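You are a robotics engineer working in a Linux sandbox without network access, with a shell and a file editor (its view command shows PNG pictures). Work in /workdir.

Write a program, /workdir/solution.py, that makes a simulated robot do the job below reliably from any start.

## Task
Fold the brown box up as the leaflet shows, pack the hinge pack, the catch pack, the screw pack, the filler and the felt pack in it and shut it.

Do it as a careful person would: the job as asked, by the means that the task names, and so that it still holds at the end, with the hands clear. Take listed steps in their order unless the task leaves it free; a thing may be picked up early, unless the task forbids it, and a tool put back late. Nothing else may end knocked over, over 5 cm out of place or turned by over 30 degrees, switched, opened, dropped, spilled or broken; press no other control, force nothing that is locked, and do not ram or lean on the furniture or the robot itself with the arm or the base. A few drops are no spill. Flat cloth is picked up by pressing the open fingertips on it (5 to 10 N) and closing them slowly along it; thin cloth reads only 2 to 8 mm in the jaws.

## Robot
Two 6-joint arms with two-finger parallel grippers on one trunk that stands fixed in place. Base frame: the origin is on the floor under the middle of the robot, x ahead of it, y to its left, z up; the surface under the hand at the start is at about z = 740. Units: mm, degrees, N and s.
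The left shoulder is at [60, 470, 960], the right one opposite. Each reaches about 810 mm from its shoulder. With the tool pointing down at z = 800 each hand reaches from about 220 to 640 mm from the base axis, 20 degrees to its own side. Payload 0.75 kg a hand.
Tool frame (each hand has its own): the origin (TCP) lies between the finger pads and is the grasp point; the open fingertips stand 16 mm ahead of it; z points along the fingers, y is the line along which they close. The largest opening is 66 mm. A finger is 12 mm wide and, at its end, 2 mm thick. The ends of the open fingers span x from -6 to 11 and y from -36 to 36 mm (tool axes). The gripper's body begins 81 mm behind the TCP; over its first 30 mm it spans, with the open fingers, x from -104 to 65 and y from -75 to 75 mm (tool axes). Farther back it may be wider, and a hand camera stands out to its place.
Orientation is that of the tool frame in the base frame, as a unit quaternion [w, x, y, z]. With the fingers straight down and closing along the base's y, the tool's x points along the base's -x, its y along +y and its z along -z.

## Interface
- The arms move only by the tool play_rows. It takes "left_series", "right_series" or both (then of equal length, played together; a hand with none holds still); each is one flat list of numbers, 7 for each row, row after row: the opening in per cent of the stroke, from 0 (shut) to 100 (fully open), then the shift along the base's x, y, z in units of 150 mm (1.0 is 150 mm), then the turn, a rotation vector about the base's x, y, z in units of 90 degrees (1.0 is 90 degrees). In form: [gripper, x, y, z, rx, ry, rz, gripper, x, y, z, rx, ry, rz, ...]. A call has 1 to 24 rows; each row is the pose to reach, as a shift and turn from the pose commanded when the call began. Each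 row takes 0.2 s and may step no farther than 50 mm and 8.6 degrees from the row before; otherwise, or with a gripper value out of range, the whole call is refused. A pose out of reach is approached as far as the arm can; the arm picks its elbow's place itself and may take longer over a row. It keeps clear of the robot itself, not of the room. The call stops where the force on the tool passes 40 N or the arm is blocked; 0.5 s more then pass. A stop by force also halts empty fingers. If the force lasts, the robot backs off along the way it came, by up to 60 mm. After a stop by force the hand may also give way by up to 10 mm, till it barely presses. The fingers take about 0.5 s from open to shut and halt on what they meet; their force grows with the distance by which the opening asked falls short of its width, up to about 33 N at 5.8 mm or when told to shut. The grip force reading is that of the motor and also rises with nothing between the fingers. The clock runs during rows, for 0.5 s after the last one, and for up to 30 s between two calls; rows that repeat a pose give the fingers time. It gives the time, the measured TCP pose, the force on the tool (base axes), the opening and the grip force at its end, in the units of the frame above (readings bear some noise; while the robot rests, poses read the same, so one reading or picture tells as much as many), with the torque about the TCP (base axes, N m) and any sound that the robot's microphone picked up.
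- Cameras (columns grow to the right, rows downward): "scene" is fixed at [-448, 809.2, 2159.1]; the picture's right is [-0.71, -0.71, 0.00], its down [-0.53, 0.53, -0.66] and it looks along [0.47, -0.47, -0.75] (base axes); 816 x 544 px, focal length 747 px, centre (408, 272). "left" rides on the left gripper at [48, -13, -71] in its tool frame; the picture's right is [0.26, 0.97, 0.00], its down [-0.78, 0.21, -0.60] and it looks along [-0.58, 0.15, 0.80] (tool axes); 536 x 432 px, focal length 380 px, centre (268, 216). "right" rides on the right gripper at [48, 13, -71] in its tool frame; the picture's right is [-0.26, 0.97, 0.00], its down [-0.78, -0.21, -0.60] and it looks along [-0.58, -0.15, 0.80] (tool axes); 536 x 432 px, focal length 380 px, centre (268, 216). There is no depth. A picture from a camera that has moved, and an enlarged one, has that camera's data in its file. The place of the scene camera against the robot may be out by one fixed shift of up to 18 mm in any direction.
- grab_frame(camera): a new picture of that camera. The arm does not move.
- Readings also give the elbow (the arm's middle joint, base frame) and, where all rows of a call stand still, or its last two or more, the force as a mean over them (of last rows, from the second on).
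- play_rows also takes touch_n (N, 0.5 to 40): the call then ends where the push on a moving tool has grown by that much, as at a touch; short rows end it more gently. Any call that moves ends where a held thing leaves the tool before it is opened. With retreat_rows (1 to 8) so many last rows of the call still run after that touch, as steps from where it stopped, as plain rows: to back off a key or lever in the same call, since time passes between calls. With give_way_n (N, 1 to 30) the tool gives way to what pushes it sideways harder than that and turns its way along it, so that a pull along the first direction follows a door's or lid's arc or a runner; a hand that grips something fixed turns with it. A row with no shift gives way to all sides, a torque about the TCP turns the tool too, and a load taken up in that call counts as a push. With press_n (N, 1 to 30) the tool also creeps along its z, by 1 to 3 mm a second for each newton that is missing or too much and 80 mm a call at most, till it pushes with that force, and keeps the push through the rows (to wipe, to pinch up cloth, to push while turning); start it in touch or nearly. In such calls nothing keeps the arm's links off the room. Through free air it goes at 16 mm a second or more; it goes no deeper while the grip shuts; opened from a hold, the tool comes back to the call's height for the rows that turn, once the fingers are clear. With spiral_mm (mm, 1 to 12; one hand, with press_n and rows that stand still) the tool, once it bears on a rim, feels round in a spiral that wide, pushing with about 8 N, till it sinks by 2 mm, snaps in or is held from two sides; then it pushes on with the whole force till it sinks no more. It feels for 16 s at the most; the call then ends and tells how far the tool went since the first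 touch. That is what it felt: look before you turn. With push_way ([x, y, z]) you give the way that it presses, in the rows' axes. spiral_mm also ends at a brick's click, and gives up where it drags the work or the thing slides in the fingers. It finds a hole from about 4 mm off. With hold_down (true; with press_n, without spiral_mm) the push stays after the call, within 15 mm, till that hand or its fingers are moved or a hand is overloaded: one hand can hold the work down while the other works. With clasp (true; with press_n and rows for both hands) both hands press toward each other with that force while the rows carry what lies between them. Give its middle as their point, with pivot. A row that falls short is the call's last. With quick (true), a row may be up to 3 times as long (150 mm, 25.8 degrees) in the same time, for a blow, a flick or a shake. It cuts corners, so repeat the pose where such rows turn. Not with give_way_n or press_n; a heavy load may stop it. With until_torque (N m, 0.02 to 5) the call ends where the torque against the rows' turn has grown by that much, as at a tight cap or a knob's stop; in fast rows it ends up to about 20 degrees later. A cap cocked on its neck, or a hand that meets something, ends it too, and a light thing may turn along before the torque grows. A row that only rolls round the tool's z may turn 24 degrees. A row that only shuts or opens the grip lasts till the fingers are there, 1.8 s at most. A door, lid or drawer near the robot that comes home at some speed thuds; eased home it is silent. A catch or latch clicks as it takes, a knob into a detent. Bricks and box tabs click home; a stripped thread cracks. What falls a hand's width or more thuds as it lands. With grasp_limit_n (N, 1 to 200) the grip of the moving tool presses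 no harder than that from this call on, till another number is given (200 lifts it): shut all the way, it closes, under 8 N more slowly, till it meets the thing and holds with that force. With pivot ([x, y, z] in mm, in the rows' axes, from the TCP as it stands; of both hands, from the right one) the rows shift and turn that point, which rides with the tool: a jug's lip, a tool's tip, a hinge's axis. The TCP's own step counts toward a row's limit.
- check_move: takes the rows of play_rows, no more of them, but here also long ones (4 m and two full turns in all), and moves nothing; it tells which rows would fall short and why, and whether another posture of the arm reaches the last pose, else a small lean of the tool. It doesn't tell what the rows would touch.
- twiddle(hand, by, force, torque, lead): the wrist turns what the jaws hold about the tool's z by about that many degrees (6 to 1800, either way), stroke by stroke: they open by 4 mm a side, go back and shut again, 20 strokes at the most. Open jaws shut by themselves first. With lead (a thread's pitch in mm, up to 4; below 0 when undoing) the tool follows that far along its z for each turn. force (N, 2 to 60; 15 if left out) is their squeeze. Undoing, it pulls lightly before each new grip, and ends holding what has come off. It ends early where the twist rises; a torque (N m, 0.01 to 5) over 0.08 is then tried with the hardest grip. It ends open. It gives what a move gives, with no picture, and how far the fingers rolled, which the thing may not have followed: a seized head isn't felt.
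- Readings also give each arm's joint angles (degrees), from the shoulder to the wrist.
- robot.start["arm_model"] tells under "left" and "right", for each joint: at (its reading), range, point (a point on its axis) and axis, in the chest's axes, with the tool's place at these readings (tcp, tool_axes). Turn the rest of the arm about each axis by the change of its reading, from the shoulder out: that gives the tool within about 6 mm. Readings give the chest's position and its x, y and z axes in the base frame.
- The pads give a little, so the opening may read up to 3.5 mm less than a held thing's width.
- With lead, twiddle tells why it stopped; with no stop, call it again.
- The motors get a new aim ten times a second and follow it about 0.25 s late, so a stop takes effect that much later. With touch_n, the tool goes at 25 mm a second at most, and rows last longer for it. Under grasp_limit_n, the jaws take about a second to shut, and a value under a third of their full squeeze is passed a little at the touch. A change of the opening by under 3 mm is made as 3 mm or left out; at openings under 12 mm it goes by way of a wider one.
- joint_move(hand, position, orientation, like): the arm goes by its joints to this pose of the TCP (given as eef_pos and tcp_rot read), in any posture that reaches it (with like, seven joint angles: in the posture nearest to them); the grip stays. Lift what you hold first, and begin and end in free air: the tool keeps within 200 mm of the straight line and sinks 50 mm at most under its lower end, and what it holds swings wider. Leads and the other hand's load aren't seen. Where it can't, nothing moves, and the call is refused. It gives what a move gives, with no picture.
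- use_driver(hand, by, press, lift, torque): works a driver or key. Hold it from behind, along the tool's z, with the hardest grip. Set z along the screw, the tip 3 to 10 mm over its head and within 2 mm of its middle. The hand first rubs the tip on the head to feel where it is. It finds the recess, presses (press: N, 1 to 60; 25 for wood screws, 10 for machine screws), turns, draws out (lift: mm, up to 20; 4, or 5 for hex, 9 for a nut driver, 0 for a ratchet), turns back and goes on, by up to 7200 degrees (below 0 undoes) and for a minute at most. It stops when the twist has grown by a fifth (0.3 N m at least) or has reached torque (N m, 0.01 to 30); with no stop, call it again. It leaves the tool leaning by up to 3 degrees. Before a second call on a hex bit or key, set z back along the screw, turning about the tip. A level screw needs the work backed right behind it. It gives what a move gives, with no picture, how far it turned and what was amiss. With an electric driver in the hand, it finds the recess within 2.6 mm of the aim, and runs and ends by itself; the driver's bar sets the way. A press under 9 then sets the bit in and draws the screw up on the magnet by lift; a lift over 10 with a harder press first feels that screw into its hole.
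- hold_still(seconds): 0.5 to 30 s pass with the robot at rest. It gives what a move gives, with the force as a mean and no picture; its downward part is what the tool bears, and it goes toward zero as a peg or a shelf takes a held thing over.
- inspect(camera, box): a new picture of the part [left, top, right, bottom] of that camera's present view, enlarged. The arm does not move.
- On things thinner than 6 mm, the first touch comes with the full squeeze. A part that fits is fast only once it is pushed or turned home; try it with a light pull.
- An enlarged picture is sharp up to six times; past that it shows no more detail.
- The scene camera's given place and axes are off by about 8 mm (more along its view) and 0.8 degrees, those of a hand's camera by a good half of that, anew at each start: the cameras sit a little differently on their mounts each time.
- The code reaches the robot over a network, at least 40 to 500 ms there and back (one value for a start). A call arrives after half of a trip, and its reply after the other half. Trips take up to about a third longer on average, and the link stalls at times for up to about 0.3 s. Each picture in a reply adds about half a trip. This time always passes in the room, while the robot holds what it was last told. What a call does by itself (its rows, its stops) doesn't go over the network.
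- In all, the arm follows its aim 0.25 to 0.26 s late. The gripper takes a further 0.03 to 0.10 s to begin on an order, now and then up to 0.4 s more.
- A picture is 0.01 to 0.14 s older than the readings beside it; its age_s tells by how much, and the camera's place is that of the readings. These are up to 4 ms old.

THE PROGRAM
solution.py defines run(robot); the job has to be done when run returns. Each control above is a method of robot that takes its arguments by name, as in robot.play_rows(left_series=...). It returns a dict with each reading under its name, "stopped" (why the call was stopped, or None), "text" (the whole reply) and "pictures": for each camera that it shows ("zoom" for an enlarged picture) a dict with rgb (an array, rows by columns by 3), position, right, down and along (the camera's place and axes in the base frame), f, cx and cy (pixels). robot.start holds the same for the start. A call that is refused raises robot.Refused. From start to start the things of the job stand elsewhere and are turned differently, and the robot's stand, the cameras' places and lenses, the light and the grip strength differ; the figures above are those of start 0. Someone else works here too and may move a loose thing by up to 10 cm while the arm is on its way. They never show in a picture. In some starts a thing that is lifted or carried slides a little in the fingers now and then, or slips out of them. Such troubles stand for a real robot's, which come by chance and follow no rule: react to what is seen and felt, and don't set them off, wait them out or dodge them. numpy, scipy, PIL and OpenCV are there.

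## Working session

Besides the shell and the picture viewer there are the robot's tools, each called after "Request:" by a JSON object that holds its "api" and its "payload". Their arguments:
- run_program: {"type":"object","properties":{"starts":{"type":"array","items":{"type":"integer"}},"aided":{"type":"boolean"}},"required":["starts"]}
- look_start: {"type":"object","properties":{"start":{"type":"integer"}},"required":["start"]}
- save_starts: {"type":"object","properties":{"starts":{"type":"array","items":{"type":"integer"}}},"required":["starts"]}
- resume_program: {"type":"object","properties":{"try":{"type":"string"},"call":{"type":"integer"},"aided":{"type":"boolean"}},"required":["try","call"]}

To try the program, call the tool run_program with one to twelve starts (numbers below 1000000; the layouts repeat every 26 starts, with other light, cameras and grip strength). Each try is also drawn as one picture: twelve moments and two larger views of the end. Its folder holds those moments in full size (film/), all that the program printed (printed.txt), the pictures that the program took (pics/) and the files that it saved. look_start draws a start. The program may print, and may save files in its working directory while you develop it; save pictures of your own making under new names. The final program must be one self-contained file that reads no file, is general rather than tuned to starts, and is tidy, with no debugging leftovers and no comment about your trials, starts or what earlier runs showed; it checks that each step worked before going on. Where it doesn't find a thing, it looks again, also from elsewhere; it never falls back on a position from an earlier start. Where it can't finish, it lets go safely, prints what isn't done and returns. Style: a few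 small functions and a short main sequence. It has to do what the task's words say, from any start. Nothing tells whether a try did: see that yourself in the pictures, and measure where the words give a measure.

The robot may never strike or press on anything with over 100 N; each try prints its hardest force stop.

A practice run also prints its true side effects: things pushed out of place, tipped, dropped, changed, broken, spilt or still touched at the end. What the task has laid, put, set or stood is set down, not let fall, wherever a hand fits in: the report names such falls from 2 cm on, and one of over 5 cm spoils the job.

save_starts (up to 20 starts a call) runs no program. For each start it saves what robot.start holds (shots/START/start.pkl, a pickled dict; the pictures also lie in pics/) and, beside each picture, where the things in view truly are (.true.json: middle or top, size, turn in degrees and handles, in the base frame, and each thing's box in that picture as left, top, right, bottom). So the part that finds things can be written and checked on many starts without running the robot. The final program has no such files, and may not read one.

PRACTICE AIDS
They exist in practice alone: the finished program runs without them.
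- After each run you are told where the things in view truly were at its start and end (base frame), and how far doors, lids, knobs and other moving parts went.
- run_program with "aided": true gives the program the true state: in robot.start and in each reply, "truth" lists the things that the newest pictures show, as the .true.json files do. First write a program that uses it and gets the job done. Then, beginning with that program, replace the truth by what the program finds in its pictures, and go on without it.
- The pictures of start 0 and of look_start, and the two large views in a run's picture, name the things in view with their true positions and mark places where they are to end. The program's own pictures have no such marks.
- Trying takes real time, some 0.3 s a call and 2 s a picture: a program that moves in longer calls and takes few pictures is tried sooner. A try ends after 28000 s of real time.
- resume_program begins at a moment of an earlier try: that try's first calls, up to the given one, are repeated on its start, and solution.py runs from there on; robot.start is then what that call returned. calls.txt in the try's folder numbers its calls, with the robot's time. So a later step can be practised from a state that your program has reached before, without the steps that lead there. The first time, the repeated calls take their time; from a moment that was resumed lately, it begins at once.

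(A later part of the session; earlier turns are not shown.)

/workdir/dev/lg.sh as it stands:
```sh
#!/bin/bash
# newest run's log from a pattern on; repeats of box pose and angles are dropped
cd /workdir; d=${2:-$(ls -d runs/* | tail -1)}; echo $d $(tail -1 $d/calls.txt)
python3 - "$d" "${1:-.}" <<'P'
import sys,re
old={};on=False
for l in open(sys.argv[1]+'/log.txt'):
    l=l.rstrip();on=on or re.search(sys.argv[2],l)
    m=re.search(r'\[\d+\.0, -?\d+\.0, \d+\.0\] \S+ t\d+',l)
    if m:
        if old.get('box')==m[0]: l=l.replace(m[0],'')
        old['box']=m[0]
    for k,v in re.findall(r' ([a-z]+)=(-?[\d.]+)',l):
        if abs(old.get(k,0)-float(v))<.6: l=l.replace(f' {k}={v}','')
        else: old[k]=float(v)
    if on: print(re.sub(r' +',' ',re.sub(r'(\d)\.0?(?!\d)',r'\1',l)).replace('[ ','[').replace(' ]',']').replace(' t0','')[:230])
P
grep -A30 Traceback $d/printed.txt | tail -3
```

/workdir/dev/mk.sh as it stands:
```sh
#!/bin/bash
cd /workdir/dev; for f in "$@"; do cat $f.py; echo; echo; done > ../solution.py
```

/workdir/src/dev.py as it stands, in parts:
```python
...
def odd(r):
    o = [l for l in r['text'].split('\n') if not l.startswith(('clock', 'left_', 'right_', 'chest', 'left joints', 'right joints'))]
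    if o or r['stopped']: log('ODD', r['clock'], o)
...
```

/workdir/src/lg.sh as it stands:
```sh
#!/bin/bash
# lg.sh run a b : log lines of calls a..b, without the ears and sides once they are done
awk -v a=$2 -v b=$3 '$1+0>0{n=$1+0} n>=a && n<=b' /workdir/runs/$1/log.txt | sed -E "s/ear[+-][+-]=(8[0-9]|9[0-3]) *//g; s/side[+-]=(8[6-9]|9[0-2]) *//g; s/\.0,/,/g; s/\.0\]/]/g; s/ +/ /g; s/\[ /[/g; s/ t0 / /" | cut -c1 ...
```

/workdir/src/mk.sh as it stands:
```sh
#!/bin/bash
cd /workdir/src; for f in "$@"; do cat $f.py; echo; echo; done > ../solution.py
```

```bash
cd /workdir && for a in "051_start0 372 408" "051_start1 340 404" "051_start2 380 421" "051_start9 400 427"; do echo == $a; src/lg.sh $a | grep -v LOOK | tail -n 26; done
```

```text
== 051_start0 372 408
375 front l tip [1.4 213.7 0.8] err [1.4 1.2 1.5] F [-2. 15. -2.] op 66.1 0.4 [407, 2] 1.0 
376 front l tip [2.1 212. 17.8] err [2.1 0.4 2. ] F [0. 10. -0.] op 65.9 0.6 [407, 2] 1.0 inner=5 top=5 front=4 
377 front l tip [2. 223.3 10.5] err [2. -0. 1.7] F [3. -1. -2.] op 65.9 0.1 [407, 3] 1.0 inner=1 top=1 
378 front l tip [0.8 213.3 1.8] err [0.8 0.8 2.5] F [-2. 10. -1.] op 65.9 0.2 [407, 3] 1.0 inner=1 top=1 
380 front l tip [1.3 125.3 93.9] err [1.3 -0.9 4.8] F [-3. 4. 2.] op 65.9 0.0 [407, 3] 1.0 inner=6 top=7 front=72 
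381 front l tip [2. 219.5 33.7] err [2. -1.1 1.5] F [0. 0. 2.] op 65.9 0.0 [407, 3] 1.0 inner=1 top=1 front=33 
ODD 778.4 ['stopped in row 5 (right hand): the held thing left the tool; the commanded pose is now the measured one']
382 TROUBLE roll the front wall stopped in row 5 (right hand): the held thing left the tool; the commanded pose is now the measured one
391 STEP roll the front wall
396 hold r tip [1.2 -45.2 3.1] err [1.2 -0.2 0.1] F [-3. -2. 25.] op 0.0 26.3 [408, 1] 1.0 front=24 
401 front l tip [-4. 195.9 6.4] err [-4. -16.6 7.1] F [0. 1. -2.] op 65.9 0.1 [408, 1] 1.0 front=23 
402 front l tip [-0.2 200.2 22.5] err [-0.2 -11.4 6.8] F [4. -2. -2.] op 65.9 0.0 [408, 0] 1.0 front=26 
403 front l tip [0. 224.6 10.5] err [0. 1.3 1.7] F [3. -1. -3.] op 65.9 0.0 [409, -1] 1.0 front=26 
404 front l tip [-6.4 201.9 3. ] err [-6.4 -10.6 3.7] F [-0. 1. -2.] op 65.9 0.0 [409, -1] 1.0 front=26 
406 front l tip [-1.4 125.9 91.1] err [-1.4 -0.3 2. ] F [-2. 3. 2.] op 65.9 0.0 [409, -1] 1.0 inner=3 top=4 front=75 
407 front l tip [-1.4 222.2 32.7] err [-1.4 1.6 0.6] F [0. -0. 0.] op 65.9 0.0 [409, -1] 1.0 inner=1 top=1 front=36 
ODD 832.3 ['stopped in row 8 (right hand): the held thing left the tool; the commanded pose is now the measured one']
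408 TROUBLE roll the front wall stopped in row 8 (right hand): the held thing left the tool; the commanded pose is now the measured one
== 051_start1 340 404
379 under l tip [-1.2 203. 6.2] err [-1.2 3. -0.8] F [-3. 1. 2.] op 0.0 25.9 [402, -3] 179.0 inner=-2 top=-2 front=26 
380 front l tip [0.9 106.5 87.6] err [0.9 2.5 -0.4] F [-2. 3. 0.] op 0.0 26.2 [402, -3] 179.0 inner=3 top=4 front=89 
381 roll 25 l tip [1.8 94.9 84.5] err [1.8 -1.9 4.5] F [-2. 4. 5.] op 16.8 0.6 [402, -3] 179.0 inner=13 top=20 front=90 
382 roll 50 l tip [1.8 93.7 72.4] err [1.8 -2.4 3.6] F [-2. 3. 6.] op 43.3 0.9 [402, -3] 179.0 inner=13 top=40 front=90 
383 roll 75 l tip [1.6 89.7 60. ] err [1.6 -0.3 0.8] F [-1. 2. 4.] op 51.4 0.8 [402, -3] 179.0 top=64 inner=12 front=90 
384 roll 100 l tip [1.6 86.6 45.8] err [1.6 3.5 -1.6] F [-3. 3. 4.] op 45.6 0.1 [402, -3] 179.0 top=90 inner=12 front=90 
385 roll 125 l tip [1.6 87.8 32.3] err [1.6 3.6 0.1] F [2. 1. 6.] op 45.6 0.1 [402, -3] 179.0 inner=27 top=98 front=90 
386 roll 150 l tip [-0.5 91.7 18. ] err [-0.5 -2.6 3.1] F [1. -3. 5.] op 45.8 0.7 [402, -3] 179.0 inner=44 front=90 top=98 
389 insist l tip [-3.1 98.5 6.6] err [-3.1 0.5 -3.4] F [-1. -1. 2.] op 43.3 1.0 [402, -3] 179.0 front=90 inner=57 top=98 
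390 insist l tip [-3.1 98.5 6.6] err [-3.1 0.5 -3.4] F [-3. -0. 1.] op 43.3 1.4 [402, -3] 179.0 front=90 inner=57 top=98 
391 insist l tip [-3.1 98.4 6.7] err [-3.1 0.4 -3.3] F [-1. -1. 2.] op 43.3 1.3 [402, -3] 179.0 front=90 inner=57 top=98 
392 insist l tip [-3.1 98.1 7.4] err [-3.1 0.1 -2.6] F [-2. -1. -0.] op 43.3 1.7 [402, -3] 179.0 front=90 inner=57 top=97 
393 insist l tip [-3. 97.5 7.5] err [-3. -0.5 -2.5] F [-1. -2. 1.] op 43.0 1.0 [402, -3] 179.0 front=90 inner=57 top=97 
394 insist l tip [-3.1 97.2 7.3] err [-3.1 -0.8 -2.7] F [-1. -2. 0.] op 43.0 0.5 [402, -3] 179.0 front=90 inner=57 top=97 
395 low l tip [-2.8 96.9 7. ] err [-2.8 -1.1 -3. ] F [0. -2. 3.] op 43.3 0.8 [402, -3] 179.0 front=89 inner=56 top=97 
396 closed l tip [-1.5 103.2 6.2] err [-1.5 5.2 -3.8] F [-3. 3. 9.] op 8.2 33.0 [403, -3] 179.0 front=90 inner=110 top=70 
397 eased l tip [-1.5 103.1 6.2] err [-1.5 5.1 -3.8] F [-1. 3. 7.] op 8.4 14.4 [403, -3] 179.0 front=90 inner=109 top=71 
ODD 759.6 ['heard: click, click', 'stops so far: 1, the hardest at 40 N', 'stopped in row 14 (right hand): the force on the tool passed its limit at 40 N (the r
404 TROUBLE roll the front wall stopped in row 14 (right hand): the force on the tool passed its limit at 40 N (the readings are from after the stop); the comma
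ODD 760.6 ['stops so far: 1, the hardest at 40 N']
ODD 763.0 ['stops so far: 1, the hardest at 40 N']
ODD 765.3 ['stops so far: 1, the hardest at 40 N']
ODD 767.1 ['stops so far: 1, the hardest at 40 N']
ODD 768.3 ['stops so far: 1, the hardest at 40 N']
ODD 769.5 ['stops so far: 1, the hardest at 40 N']
ODD 770.8 ['stops so far: 1, the hardest at 40 N']
== 051_start2 380 421
382 hold r tip [1.8 -43. 2.7] err [1.8 2. -0.3] F [0. -2. 19.] op 0.0 25.7 [406, 2] -179.0 
387 front l tip [2.4 212.3 2.1] err [2.4 -0.2 2.8] F [-1. 16. -2.] op 66.1 0.6 [406, 2] -180.0 front=1 
388 front l tip [2.7 211.2 19. ] err [2.7 -0.4 3.2] F [2. 9. -0.] op 66.0 0.6 [406, 2] -180.0 inner=5 top=5 front=4 
389 front l tip [0.5 222.8 10.7] err [0.5 -0.5 1.9] F [2. -2. -2.] op 65.8 0.0 [406, 2] -180.0 inner=1 top=1 
390 front l tip [1.3 212.1 3.2] err [1.3 -0.4 3.9] F [-2. 9. -1.] op 66.0 0.6 [406, 2] -180.0 inner=1 top=1 
392 front l tip [0.1 125.3 92.4] err [0.1 -0.9 3.3] F [-1. 5. 2.] op 65.9 0.7 [406, 2] -180.0 inner=6 top=7 front=71 
393 front l tip [-0.8 220.7 33.2] err [-0.8 0.1 1. ] F [0. -1. 1.] op 65.8 0.1 [406, 2] -180.0 inner=1 top=1 front=33 
ODD 759.3 ['stopped in row 6 (left hand): the held thing left the tool; the commanded pose is now the measured one']
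394 TROUBLE roll the front wall stopped in row 6 (left hand): the held thing left the tool; the commanded pose is now the measured one
403 STEP roll the front wall
409 hold r tip [1.9 -44. 2.6] err [1.9 1. -0.4] F [5. 3. 18.] op 0.0 22.6 [406, 2] -180.0 top=-1 front=24 
414 front l tip [-0.8 195.7 4.8] err [-0.8 -16.8 5.5] F [-0. 1. -2.] op 66.0 0.0 [406, 2] -180.0 top=-1 front=22 
415 front l tip [0.5 200.3 20.5] err [0.5 -11.3 4.7] F [3. -2. -1.] op 66.0 0.0 [406, 3] -180.0 top=-1 front=24 
416 front l tip [-0.2 223.7 8.6] err [-0.2 0.5 -0.2] F [3. -2. -1.] op 66.0 0.2 [406, 3] -180.0 top=-1 front=24 
417 front l tip [-1.2 204.2 4.7] err [-1.2 -8.3 5.4] F [1. 1. -2.] op 66.0 0.1 [405, 2] -180.0 top=-1 front=24 
419 front l tip [0.8 126.5 89.6] err [0.8 0.3 0.5] F [-2. 4. 2.] op 66.0 0.0 [405, 3] -180.0 inner=3 top=4 front=73 
420 front l tip [-2.1 221.6 30.6] err [-2.1 1. -1.6] F [-0. 0. 1.] op 66.0 0.0 [405, 2] -180.0 inner=1 top=1 front=34 
ODD 814.2 ['stopped in row 7 (left hand): the held thing left the tool; the commanded pose is now the measured one']
421 TROUBLE roll the front wall stopped in row 7 (left hand): the held thing left the tool; the commanded pose is now the measured one
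== 051_start9 400 427
ODD 862.2 ['stops so far: 1, the hardest at 40 N']
419 insist l tip [-0.7 97.8 4.6] err [-0.7 -0.2 -2.4] F [-1. 0. 5.] op 36.4 0.6 [402, -4] 180.0 front=88 inner=81 top=78 
ODD 863.4 ['stops so far: 1, the hardest at 40 N']
420 insist l tip [-0.8 98. 4.7] err [-0.8 0. -2.3] F [-2. 1. 1.] op 36.9 1.5 [402, -4] 180.0 front=88 inner=81 top=78 
ODD 864.6 ['stops so far: 1, the hardest at 40 N']
421 insist l tip [-0.8 98. 4.7] err [-0.8 0. -2.3] F [-0. -0. 0.] op 36.9 1.3 [402, -4] 180.0 front=88 inner=81 top=78 
ODD 865.8 ['stops so far: 1, the hardest at 40 N']
422 insist l tip [-0.8 97.8 4.7] err [-0.8 -0.2 -2.3] F [-1. -2. 1.] op 36.7 0.8 [402, -4] 180.0 front=88 inner=81 top=78 
ODD 867.1 ['stops so far: 1, the hardest at 40 N']
423 insist l tip [-0.8 97.8 4.6] err [-0.8 -0.2 -2.4] F [0. -1. 1.] op 36.7 0.8 [402, -4] 180.0 front=88 inner=80 top=78 
ODD 868.3 ['stops so far: 1, the hardest at 40 N']
424 insist l tip [-0.9 97.9 4.7] err [-0.9 -0.1 -2.3] F [-0. 0. -1.] op 36.9 1.6 [402, -4] 180.0 front=88 inner=80 top=78 
ODD 869.5 ['stops so far: 1, the hardest at 40 N']
425 low l tip [-0.8 97.5 4.6] err [-0.8 -0.5 -2.4] F [0. -1. 2.] op 36.9 1.2 [402, -4] 180.0 front=88 inner=80 top=78 
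ODD 871.7 ['stops so far: 1, the hardest at 40 N']
426 closed l tip [-1.3 98.8 4.5] err [-1.3 0.8 -2.5] F [-3. 2. 6.] op 16.4 19.8 [402, -4] 180.0 front=89 inner=97 top=74 
ODD 873.1 ['stops so far: 1, the hardest at 40 N']
427 eased l tip [-1.2 99.1 4.5] err [-1.2 1.1 -2.5] F [-2. -1. 10.] op 16.1 12.4 [402, -4] 180.0 front=89 inner=98 top=74 
427 TROUBLE roll the front wall the rolled wall is not between the fingers
ODD 874.3 ['stops so far: 1, the hardest at 40 N']
ODD 876.9 ['stops so far: 1, the hardest at 40 N']
ODD 879.3 ['stops so far: 1, the hardest at 40 N']
ODD 881.4 ['stops so far: 1, the hardest at 40 N']
ODD 882.9 ['stops so far: 1, the hardest at 40 N']
ODD 884.1 ['stops so far: 1, the hardest at 40 N']
ODD 885.9 ['stops so far: 1, the hardest at 40 N']
```

```bash
cd /workdir && sed -i "s/if not l.startswith(('clock',/if not l.startswith(('stops so', 'clock',/" src/dev.py && sed -i 's#| sed -E "s/ear#| grep -v "stops so far[^,]*, the hardest at [0-9]* N.\\]" | sed -E "s/ear#' src/lg.sh; for a in "051_start9 388 412" "051_start9 155 162" "051_start14 135 215"; do echo == $a; src/lg.sh $a 135 | grep -v -E "^(39[0-9]|40[0-9]|41[0-9]) insist" | awk '!/insist/ || ++k%6<2' | tail -n 50; done
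```

```text
== 051_start9 388 412
391 hold r tip [-0.1 -45. 1.5] err [-0.1 -0. -1.5] F [-5. -8. 22.] op 0.0 15.5 [403, -7] 180.0 
394 front l tip [2.6 212.4 2.2] err [2.6 -0.1 2.9] F [-0. 15. -1.] op 66.0 0.1 [403, -7] 180.0 front=1 
395 front l tip [3.7 211.2 17. ] err [3.7 -0.4 1.2] F [3. 7. -2.] op 66.0 0.2 [404, -7] 180.0 inner=3 top=4 front=4 
396 front l tip [-0.8 222.7 8.4] err [-0.8 -0.6 -0.5] F [3. -1. -3.] op 66.0 0.1 [404, -7] 180.0 inner=1 top=1 
397 front l tip [1.7 211.4 3. ] err [1.7 -1.1 3.7] F [1. 4. -3.] op 66.0 0.1 [404, -7] 180.0 inner=1 top=1 front=1 
399 front l tip [1.6 127.3 90. ] err [1.6 1.1 0.9] F [-3. 4. 1.] op 66.0 0.1 [404, -7] 180.0 inner=6 top=7 front=70 
400 front l tip [-2.4 220.4 32.2] err [-2.4 -0.2 0. ] F [-0. -1. 2.] op 66.0 0.1 [404, -7] 180.0 inner=1 top=1 front=32 
401 under l tip [-2.1 202.6 4.9] err [-2.1 2.6 -2.1] F [-1. 0. 2.] op 0.0 14.1 [404, -7] 180.0 front=25 
402 front l tip [0.3 106. 87.5] err [0.3 2. -0.5] F [-2. 4. 2.] op 0.0 14.0 [404, -7] 180.0 inner=4 top=4 front=86 
403 roll 25 l tip [0.8 94.9 83.2] err [0.8 -1.8 3.1] F [-3. 5. 5.] op 16.6 0.1 [404, -7] 180.0 inner=12 top=15 front=90 
404 roll 50 l tip [0.6 94. 71.4] err [0.6 -2.1 2.6] F [-2. 3. 6.] op 43.4 1.1 [404, -7] 180.0 inner=13 top=37 front=90 
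405 roll 75 l tip [0.3 88.8 59.4] err [0.3 -1.1 0.2] F [-2. 3. 4.] op 50.2 0.1 [404, -7] 180.0 top=63 inner=12 front=90 
406 roll 100 l tip [0.5 85.5 46.3] err [0.5 2.3 -1.2] F [-4. 4. 6.] op 46.3 0.0 [404, -7] 180.0 top=90 inner=12 front=90 
407 roll 125 l tip [0.6 84.6 33.4] err [0.6 0.4 1.2] F [0. -2. 7.] op 46.5 0.3 [404, -7] 180.0 top=98 inner=26 front=90 
408 roll 150 l tip [-0.9 91.2 15.5] err [-0.9 -3.1 0.6] F [1. -3. 4.] op 46.8 1.5 [404, -7] 180.0 front=90 inner=49 top=98 
411 low l tip [-1.4 95.9 9.7] err [-1.4 -2.1 -0.3] F [-1. -1. 1.] op 44.7 1.6 [404, -7] 180.0 front=90 inner=58 top=98 
412 closed l tip [-2.4 93.5 10.9] err [-2.4 -4.5 0.9] F [-3. 1. 4.] op 23.1 20.2 [403, -6] 180.0 inner=72 front=89 top=91 
== 051_start9 155 162
156 hold l tip [-3.7 -20.6 3.7] err [1.3 -0.6 0.7] F [-0. -3. 21.] op 0.0 16.3 [408, -5] -179.0 
161 ('side', 1) r tip [153.9 -49.9 4.3] err [-1.1 0.1 5. ] F [20. 3. -3.] op 66.0 0.1 [408, -5] -179.0 side+=5
ODD 315.5 ['stops so far: 1, the hardest at 40 N', 'stopped in row 4 (left hand): the force on the tool passed its limit at 40 N (the r
162 TROUBLE fold the ('side', 1) stopped in row 4 (left hand): the force on the tool passed its limit at 40 N (the readings are from af
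== 051_start14 135 215
139 carry felt pack r tip [447.6 -334.7 7.2] err [0.8 1. 0.2] F [-7. -3. 0.] op 35.1 11.8 
140 carry felt pack r tip [444.6 -335.5 40.7] err [-2.3 0.3 -0.3] F [-0. 1. -2.] op 34.6 18.7 
141 carry felt pack r tip [334. -511.3 41. ] err [0.9 -1.1 0. ] F [4. 0. -2.] op 34.6 18.5 
142 carry felt pack r tip [331.3 -512.8 31.8] err [-1.8 -2.6 -1.2] F [-2. -1. 2.] op 34.6 18.2 
143 carry felt pack r tip [331. -511.2 6.8] err [-2.1 -1. 1.3] F [-5. -2. 5.] op 34.6 18.8 
150 LOOK 280 0.05 [421.6 117. ] -21.7 | true [422, 117] 158.0 
150 STEP move the box
ODD 289.9 ['stops so far: 1, the hardest at 40 N', 'stopped in row 11 (left hand): the force on the tool passed its limit at 40 N (the 
153 TROUBLE move the box stopped in row 11 (left hand): the force on the tool passed its limit at 40 N (the readings are from after the
162 LOOK 302 0.04 [421.8 53.8] -14.3 | true [422, 54] 166.0 
162 STEP move the box
165 slid l tip [-1.9 56. 8.1] err [-2.3 1.1 2. ] F [1. 0. -1.] op 0.0 25.2 [423, 8] 173.0 wing+=1
165 slid r tip [-11.7 -220.1 5.3] err [-11.7 4.6 -0.5] F [-8. 4. 16.] op 0.0 22.2 [423, 8] 173.0 wing+=1
166 insist l tip [-3.9 54.1 8.1] err [-4.4 -0.9 2. ] F [-0. 0. 0.] op 0.0 25.4 [427, 5] 173.0 wing+=1
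168 insist r tip [-0.8 -226.7 5.4] err [-0.8 -2. -0.4] F [-7. 2. 12.] op 0.0 22.6 [431, 3] 174.0 wing+=1
169 insist l tip [0.5 55.3 8.9] err [0.1 0.3 2.7] F [0. 0. -1.] op 0.0 25.1 [431, 3] 174.0 wing+=1
171 insist r tip [-0. -226.5 5.5] err [-0. -1.8 -0.3] F [-6. 1. 11.] op 0.0 22.4 [431, 3] 174.0 wing+=1
177 LOOK 328 0.04 [430. 2.5] -6.6 | true [430, 3] 173.0 wing+=1
177 STEP move the box
180 slid l tip [2.6 58.7 8. ] err [2.1 3.7 1.8] F [6. -2. 1.] op 0.0 24.9 [423, 0] 175.0 wing+=1
180 slid r tip [-8.1 -222.2 5.5] err [-8.1 2.5 -0.3] F [-4. 4. 14.] op 0.0 24.5 [423, 0] 175.0 wing+=1
181 insist l tip [-1.5 55.9 8. ] err [-1.9 1. 1.8] F [3. -2. 2.] op 0.0 24.7 [422, -1] 175.0 wing+=1
183 insist r tip [-2.6 -225. 5.4] err [-2.6 -0.3 -0.4] F [-6. 4. 13.] op 0.0 24.4 [423, -2] 176.0 wing+=1
184 insist l tip [-3.1 54.5 8.1] err [-3.5 -0.4 1.9] F [2. -1. -0.] op 0.0 24.4 [425, -3] 176.0 wing+=1
191 LOOK 352 0.04 [423. -5.] -4.2 | true [424, -4] 176.0 wing+=1
191 STEP move the box
194 slid l tip [1.9 58.2 8.2] err [1.4 3.3 2. ] F [7. -1. 4.] op 0.0 22.1 [422, -5] 176.0 wing+=1
194 slid r tip [-5.3 -225. 5.3] err [-5.3 -0.3 -0.5] F [-5. 0. 13.] op 0.0 23.9 [422, -5] 176.0 wing+=1
195 insist r tip [-5.3 -225. 5.3] err [-5.3 -0.3 -0.5] F [-7. -0. 13.] op 0.0 23.8 [422, -5] 176.0 wing+=1
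196 insist l tip [-1.3 56.7 8. ] err [-1.7 1.8 1.8] F [5. -0. 4.] op 0.0 22.1 [422, -5] 176.0 wing+=1
198 insist r tip [-1.6 -226.4 5.5] err [-1.6 -1.7 -0.3] F [-6. 0. 8.] op 0.0 24.2 [423, -6] 177.0 wing+=1
199 insist l tip [-4. 54.1 8.8] err [-4.5 -0.9 2.7] F [1. -1. -1.] op 0.0 21.9 [424, -6] 177.0 wing+=1
206 LOOK 377 0.05 [423.2 -8. ] -3.3 | true [424, -6] 177.0 wing+=1
206 STEP move the box
209 slid l tip [1.3 57.1 8.1] err [0.8 2.2 1.9] F [5. -3. 3.] op 0.0 25.0 [417, -5] 178.0 wing+=1
209 slid r tip [-4.3 -227.2 5.5] err [-4.3 -2.5 -0.3] F [2. -1. 12.] op 0.0 24.6 [417, -5] 178.0 wing+=1
210 insist r tip [-4.4 -227.2 5.4] err [-4.4 -2.5 -0.4] F [0. -4. 14.] op 0.0 25.0 [417, -5] 178.0 wing+=1
211 insist l tip [0.2 56.8 8. ] err [-0.3 1.9 1.8] F [5. -0. 3.] op 0.0 25.4 [417, -5] 178.0 wing+=1
213 insist r tip [-4.2 -227. 5.4] err [-4.2 -2.3 -0.4] F [-7. -6. 13.] op 0.0 25.0 [417, -5] 178.0 wing+=1
214 insist l tip [-1.5 56.1 8.2] err [-1.9 1.2 2. ] F [2. 1. 2.] op 0.0 24.8 [417, -5] 178.0 wing+=1
```

```bash
cd /workdir && ls && wc -l src/*.py && cat src/all.sh
```

```text
dev
pics
runs
shots
solution.py
src
start0
  142 src/a_geo.py
   79 src/b_box.py
  192 src/c_cell.py
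  234 src/d_see.py
   49 src/dev.py
  126 src/e_moves.py
  143 src/f_tray.py
   63 src/fake.py
  118 src/g_lid.py
  113 src/h_packs.py
   99 src/i_main.py
   74 src/lib.py
   17 src/rd.py
   26 src/rp.py
   23 src/t1.py
   10 src/t2.py
   19 src/t3.py
   13 src/t4.py
   17 src/t5.py
   28 src/t6.py
    9 src/tr.py
 1594 total
#!/bin/bash
cd /workdir/src; ./mk.sh a_geo b_box dev c_cell d_see e_moves f_tray g_lid h_packs i_main "$@"
```

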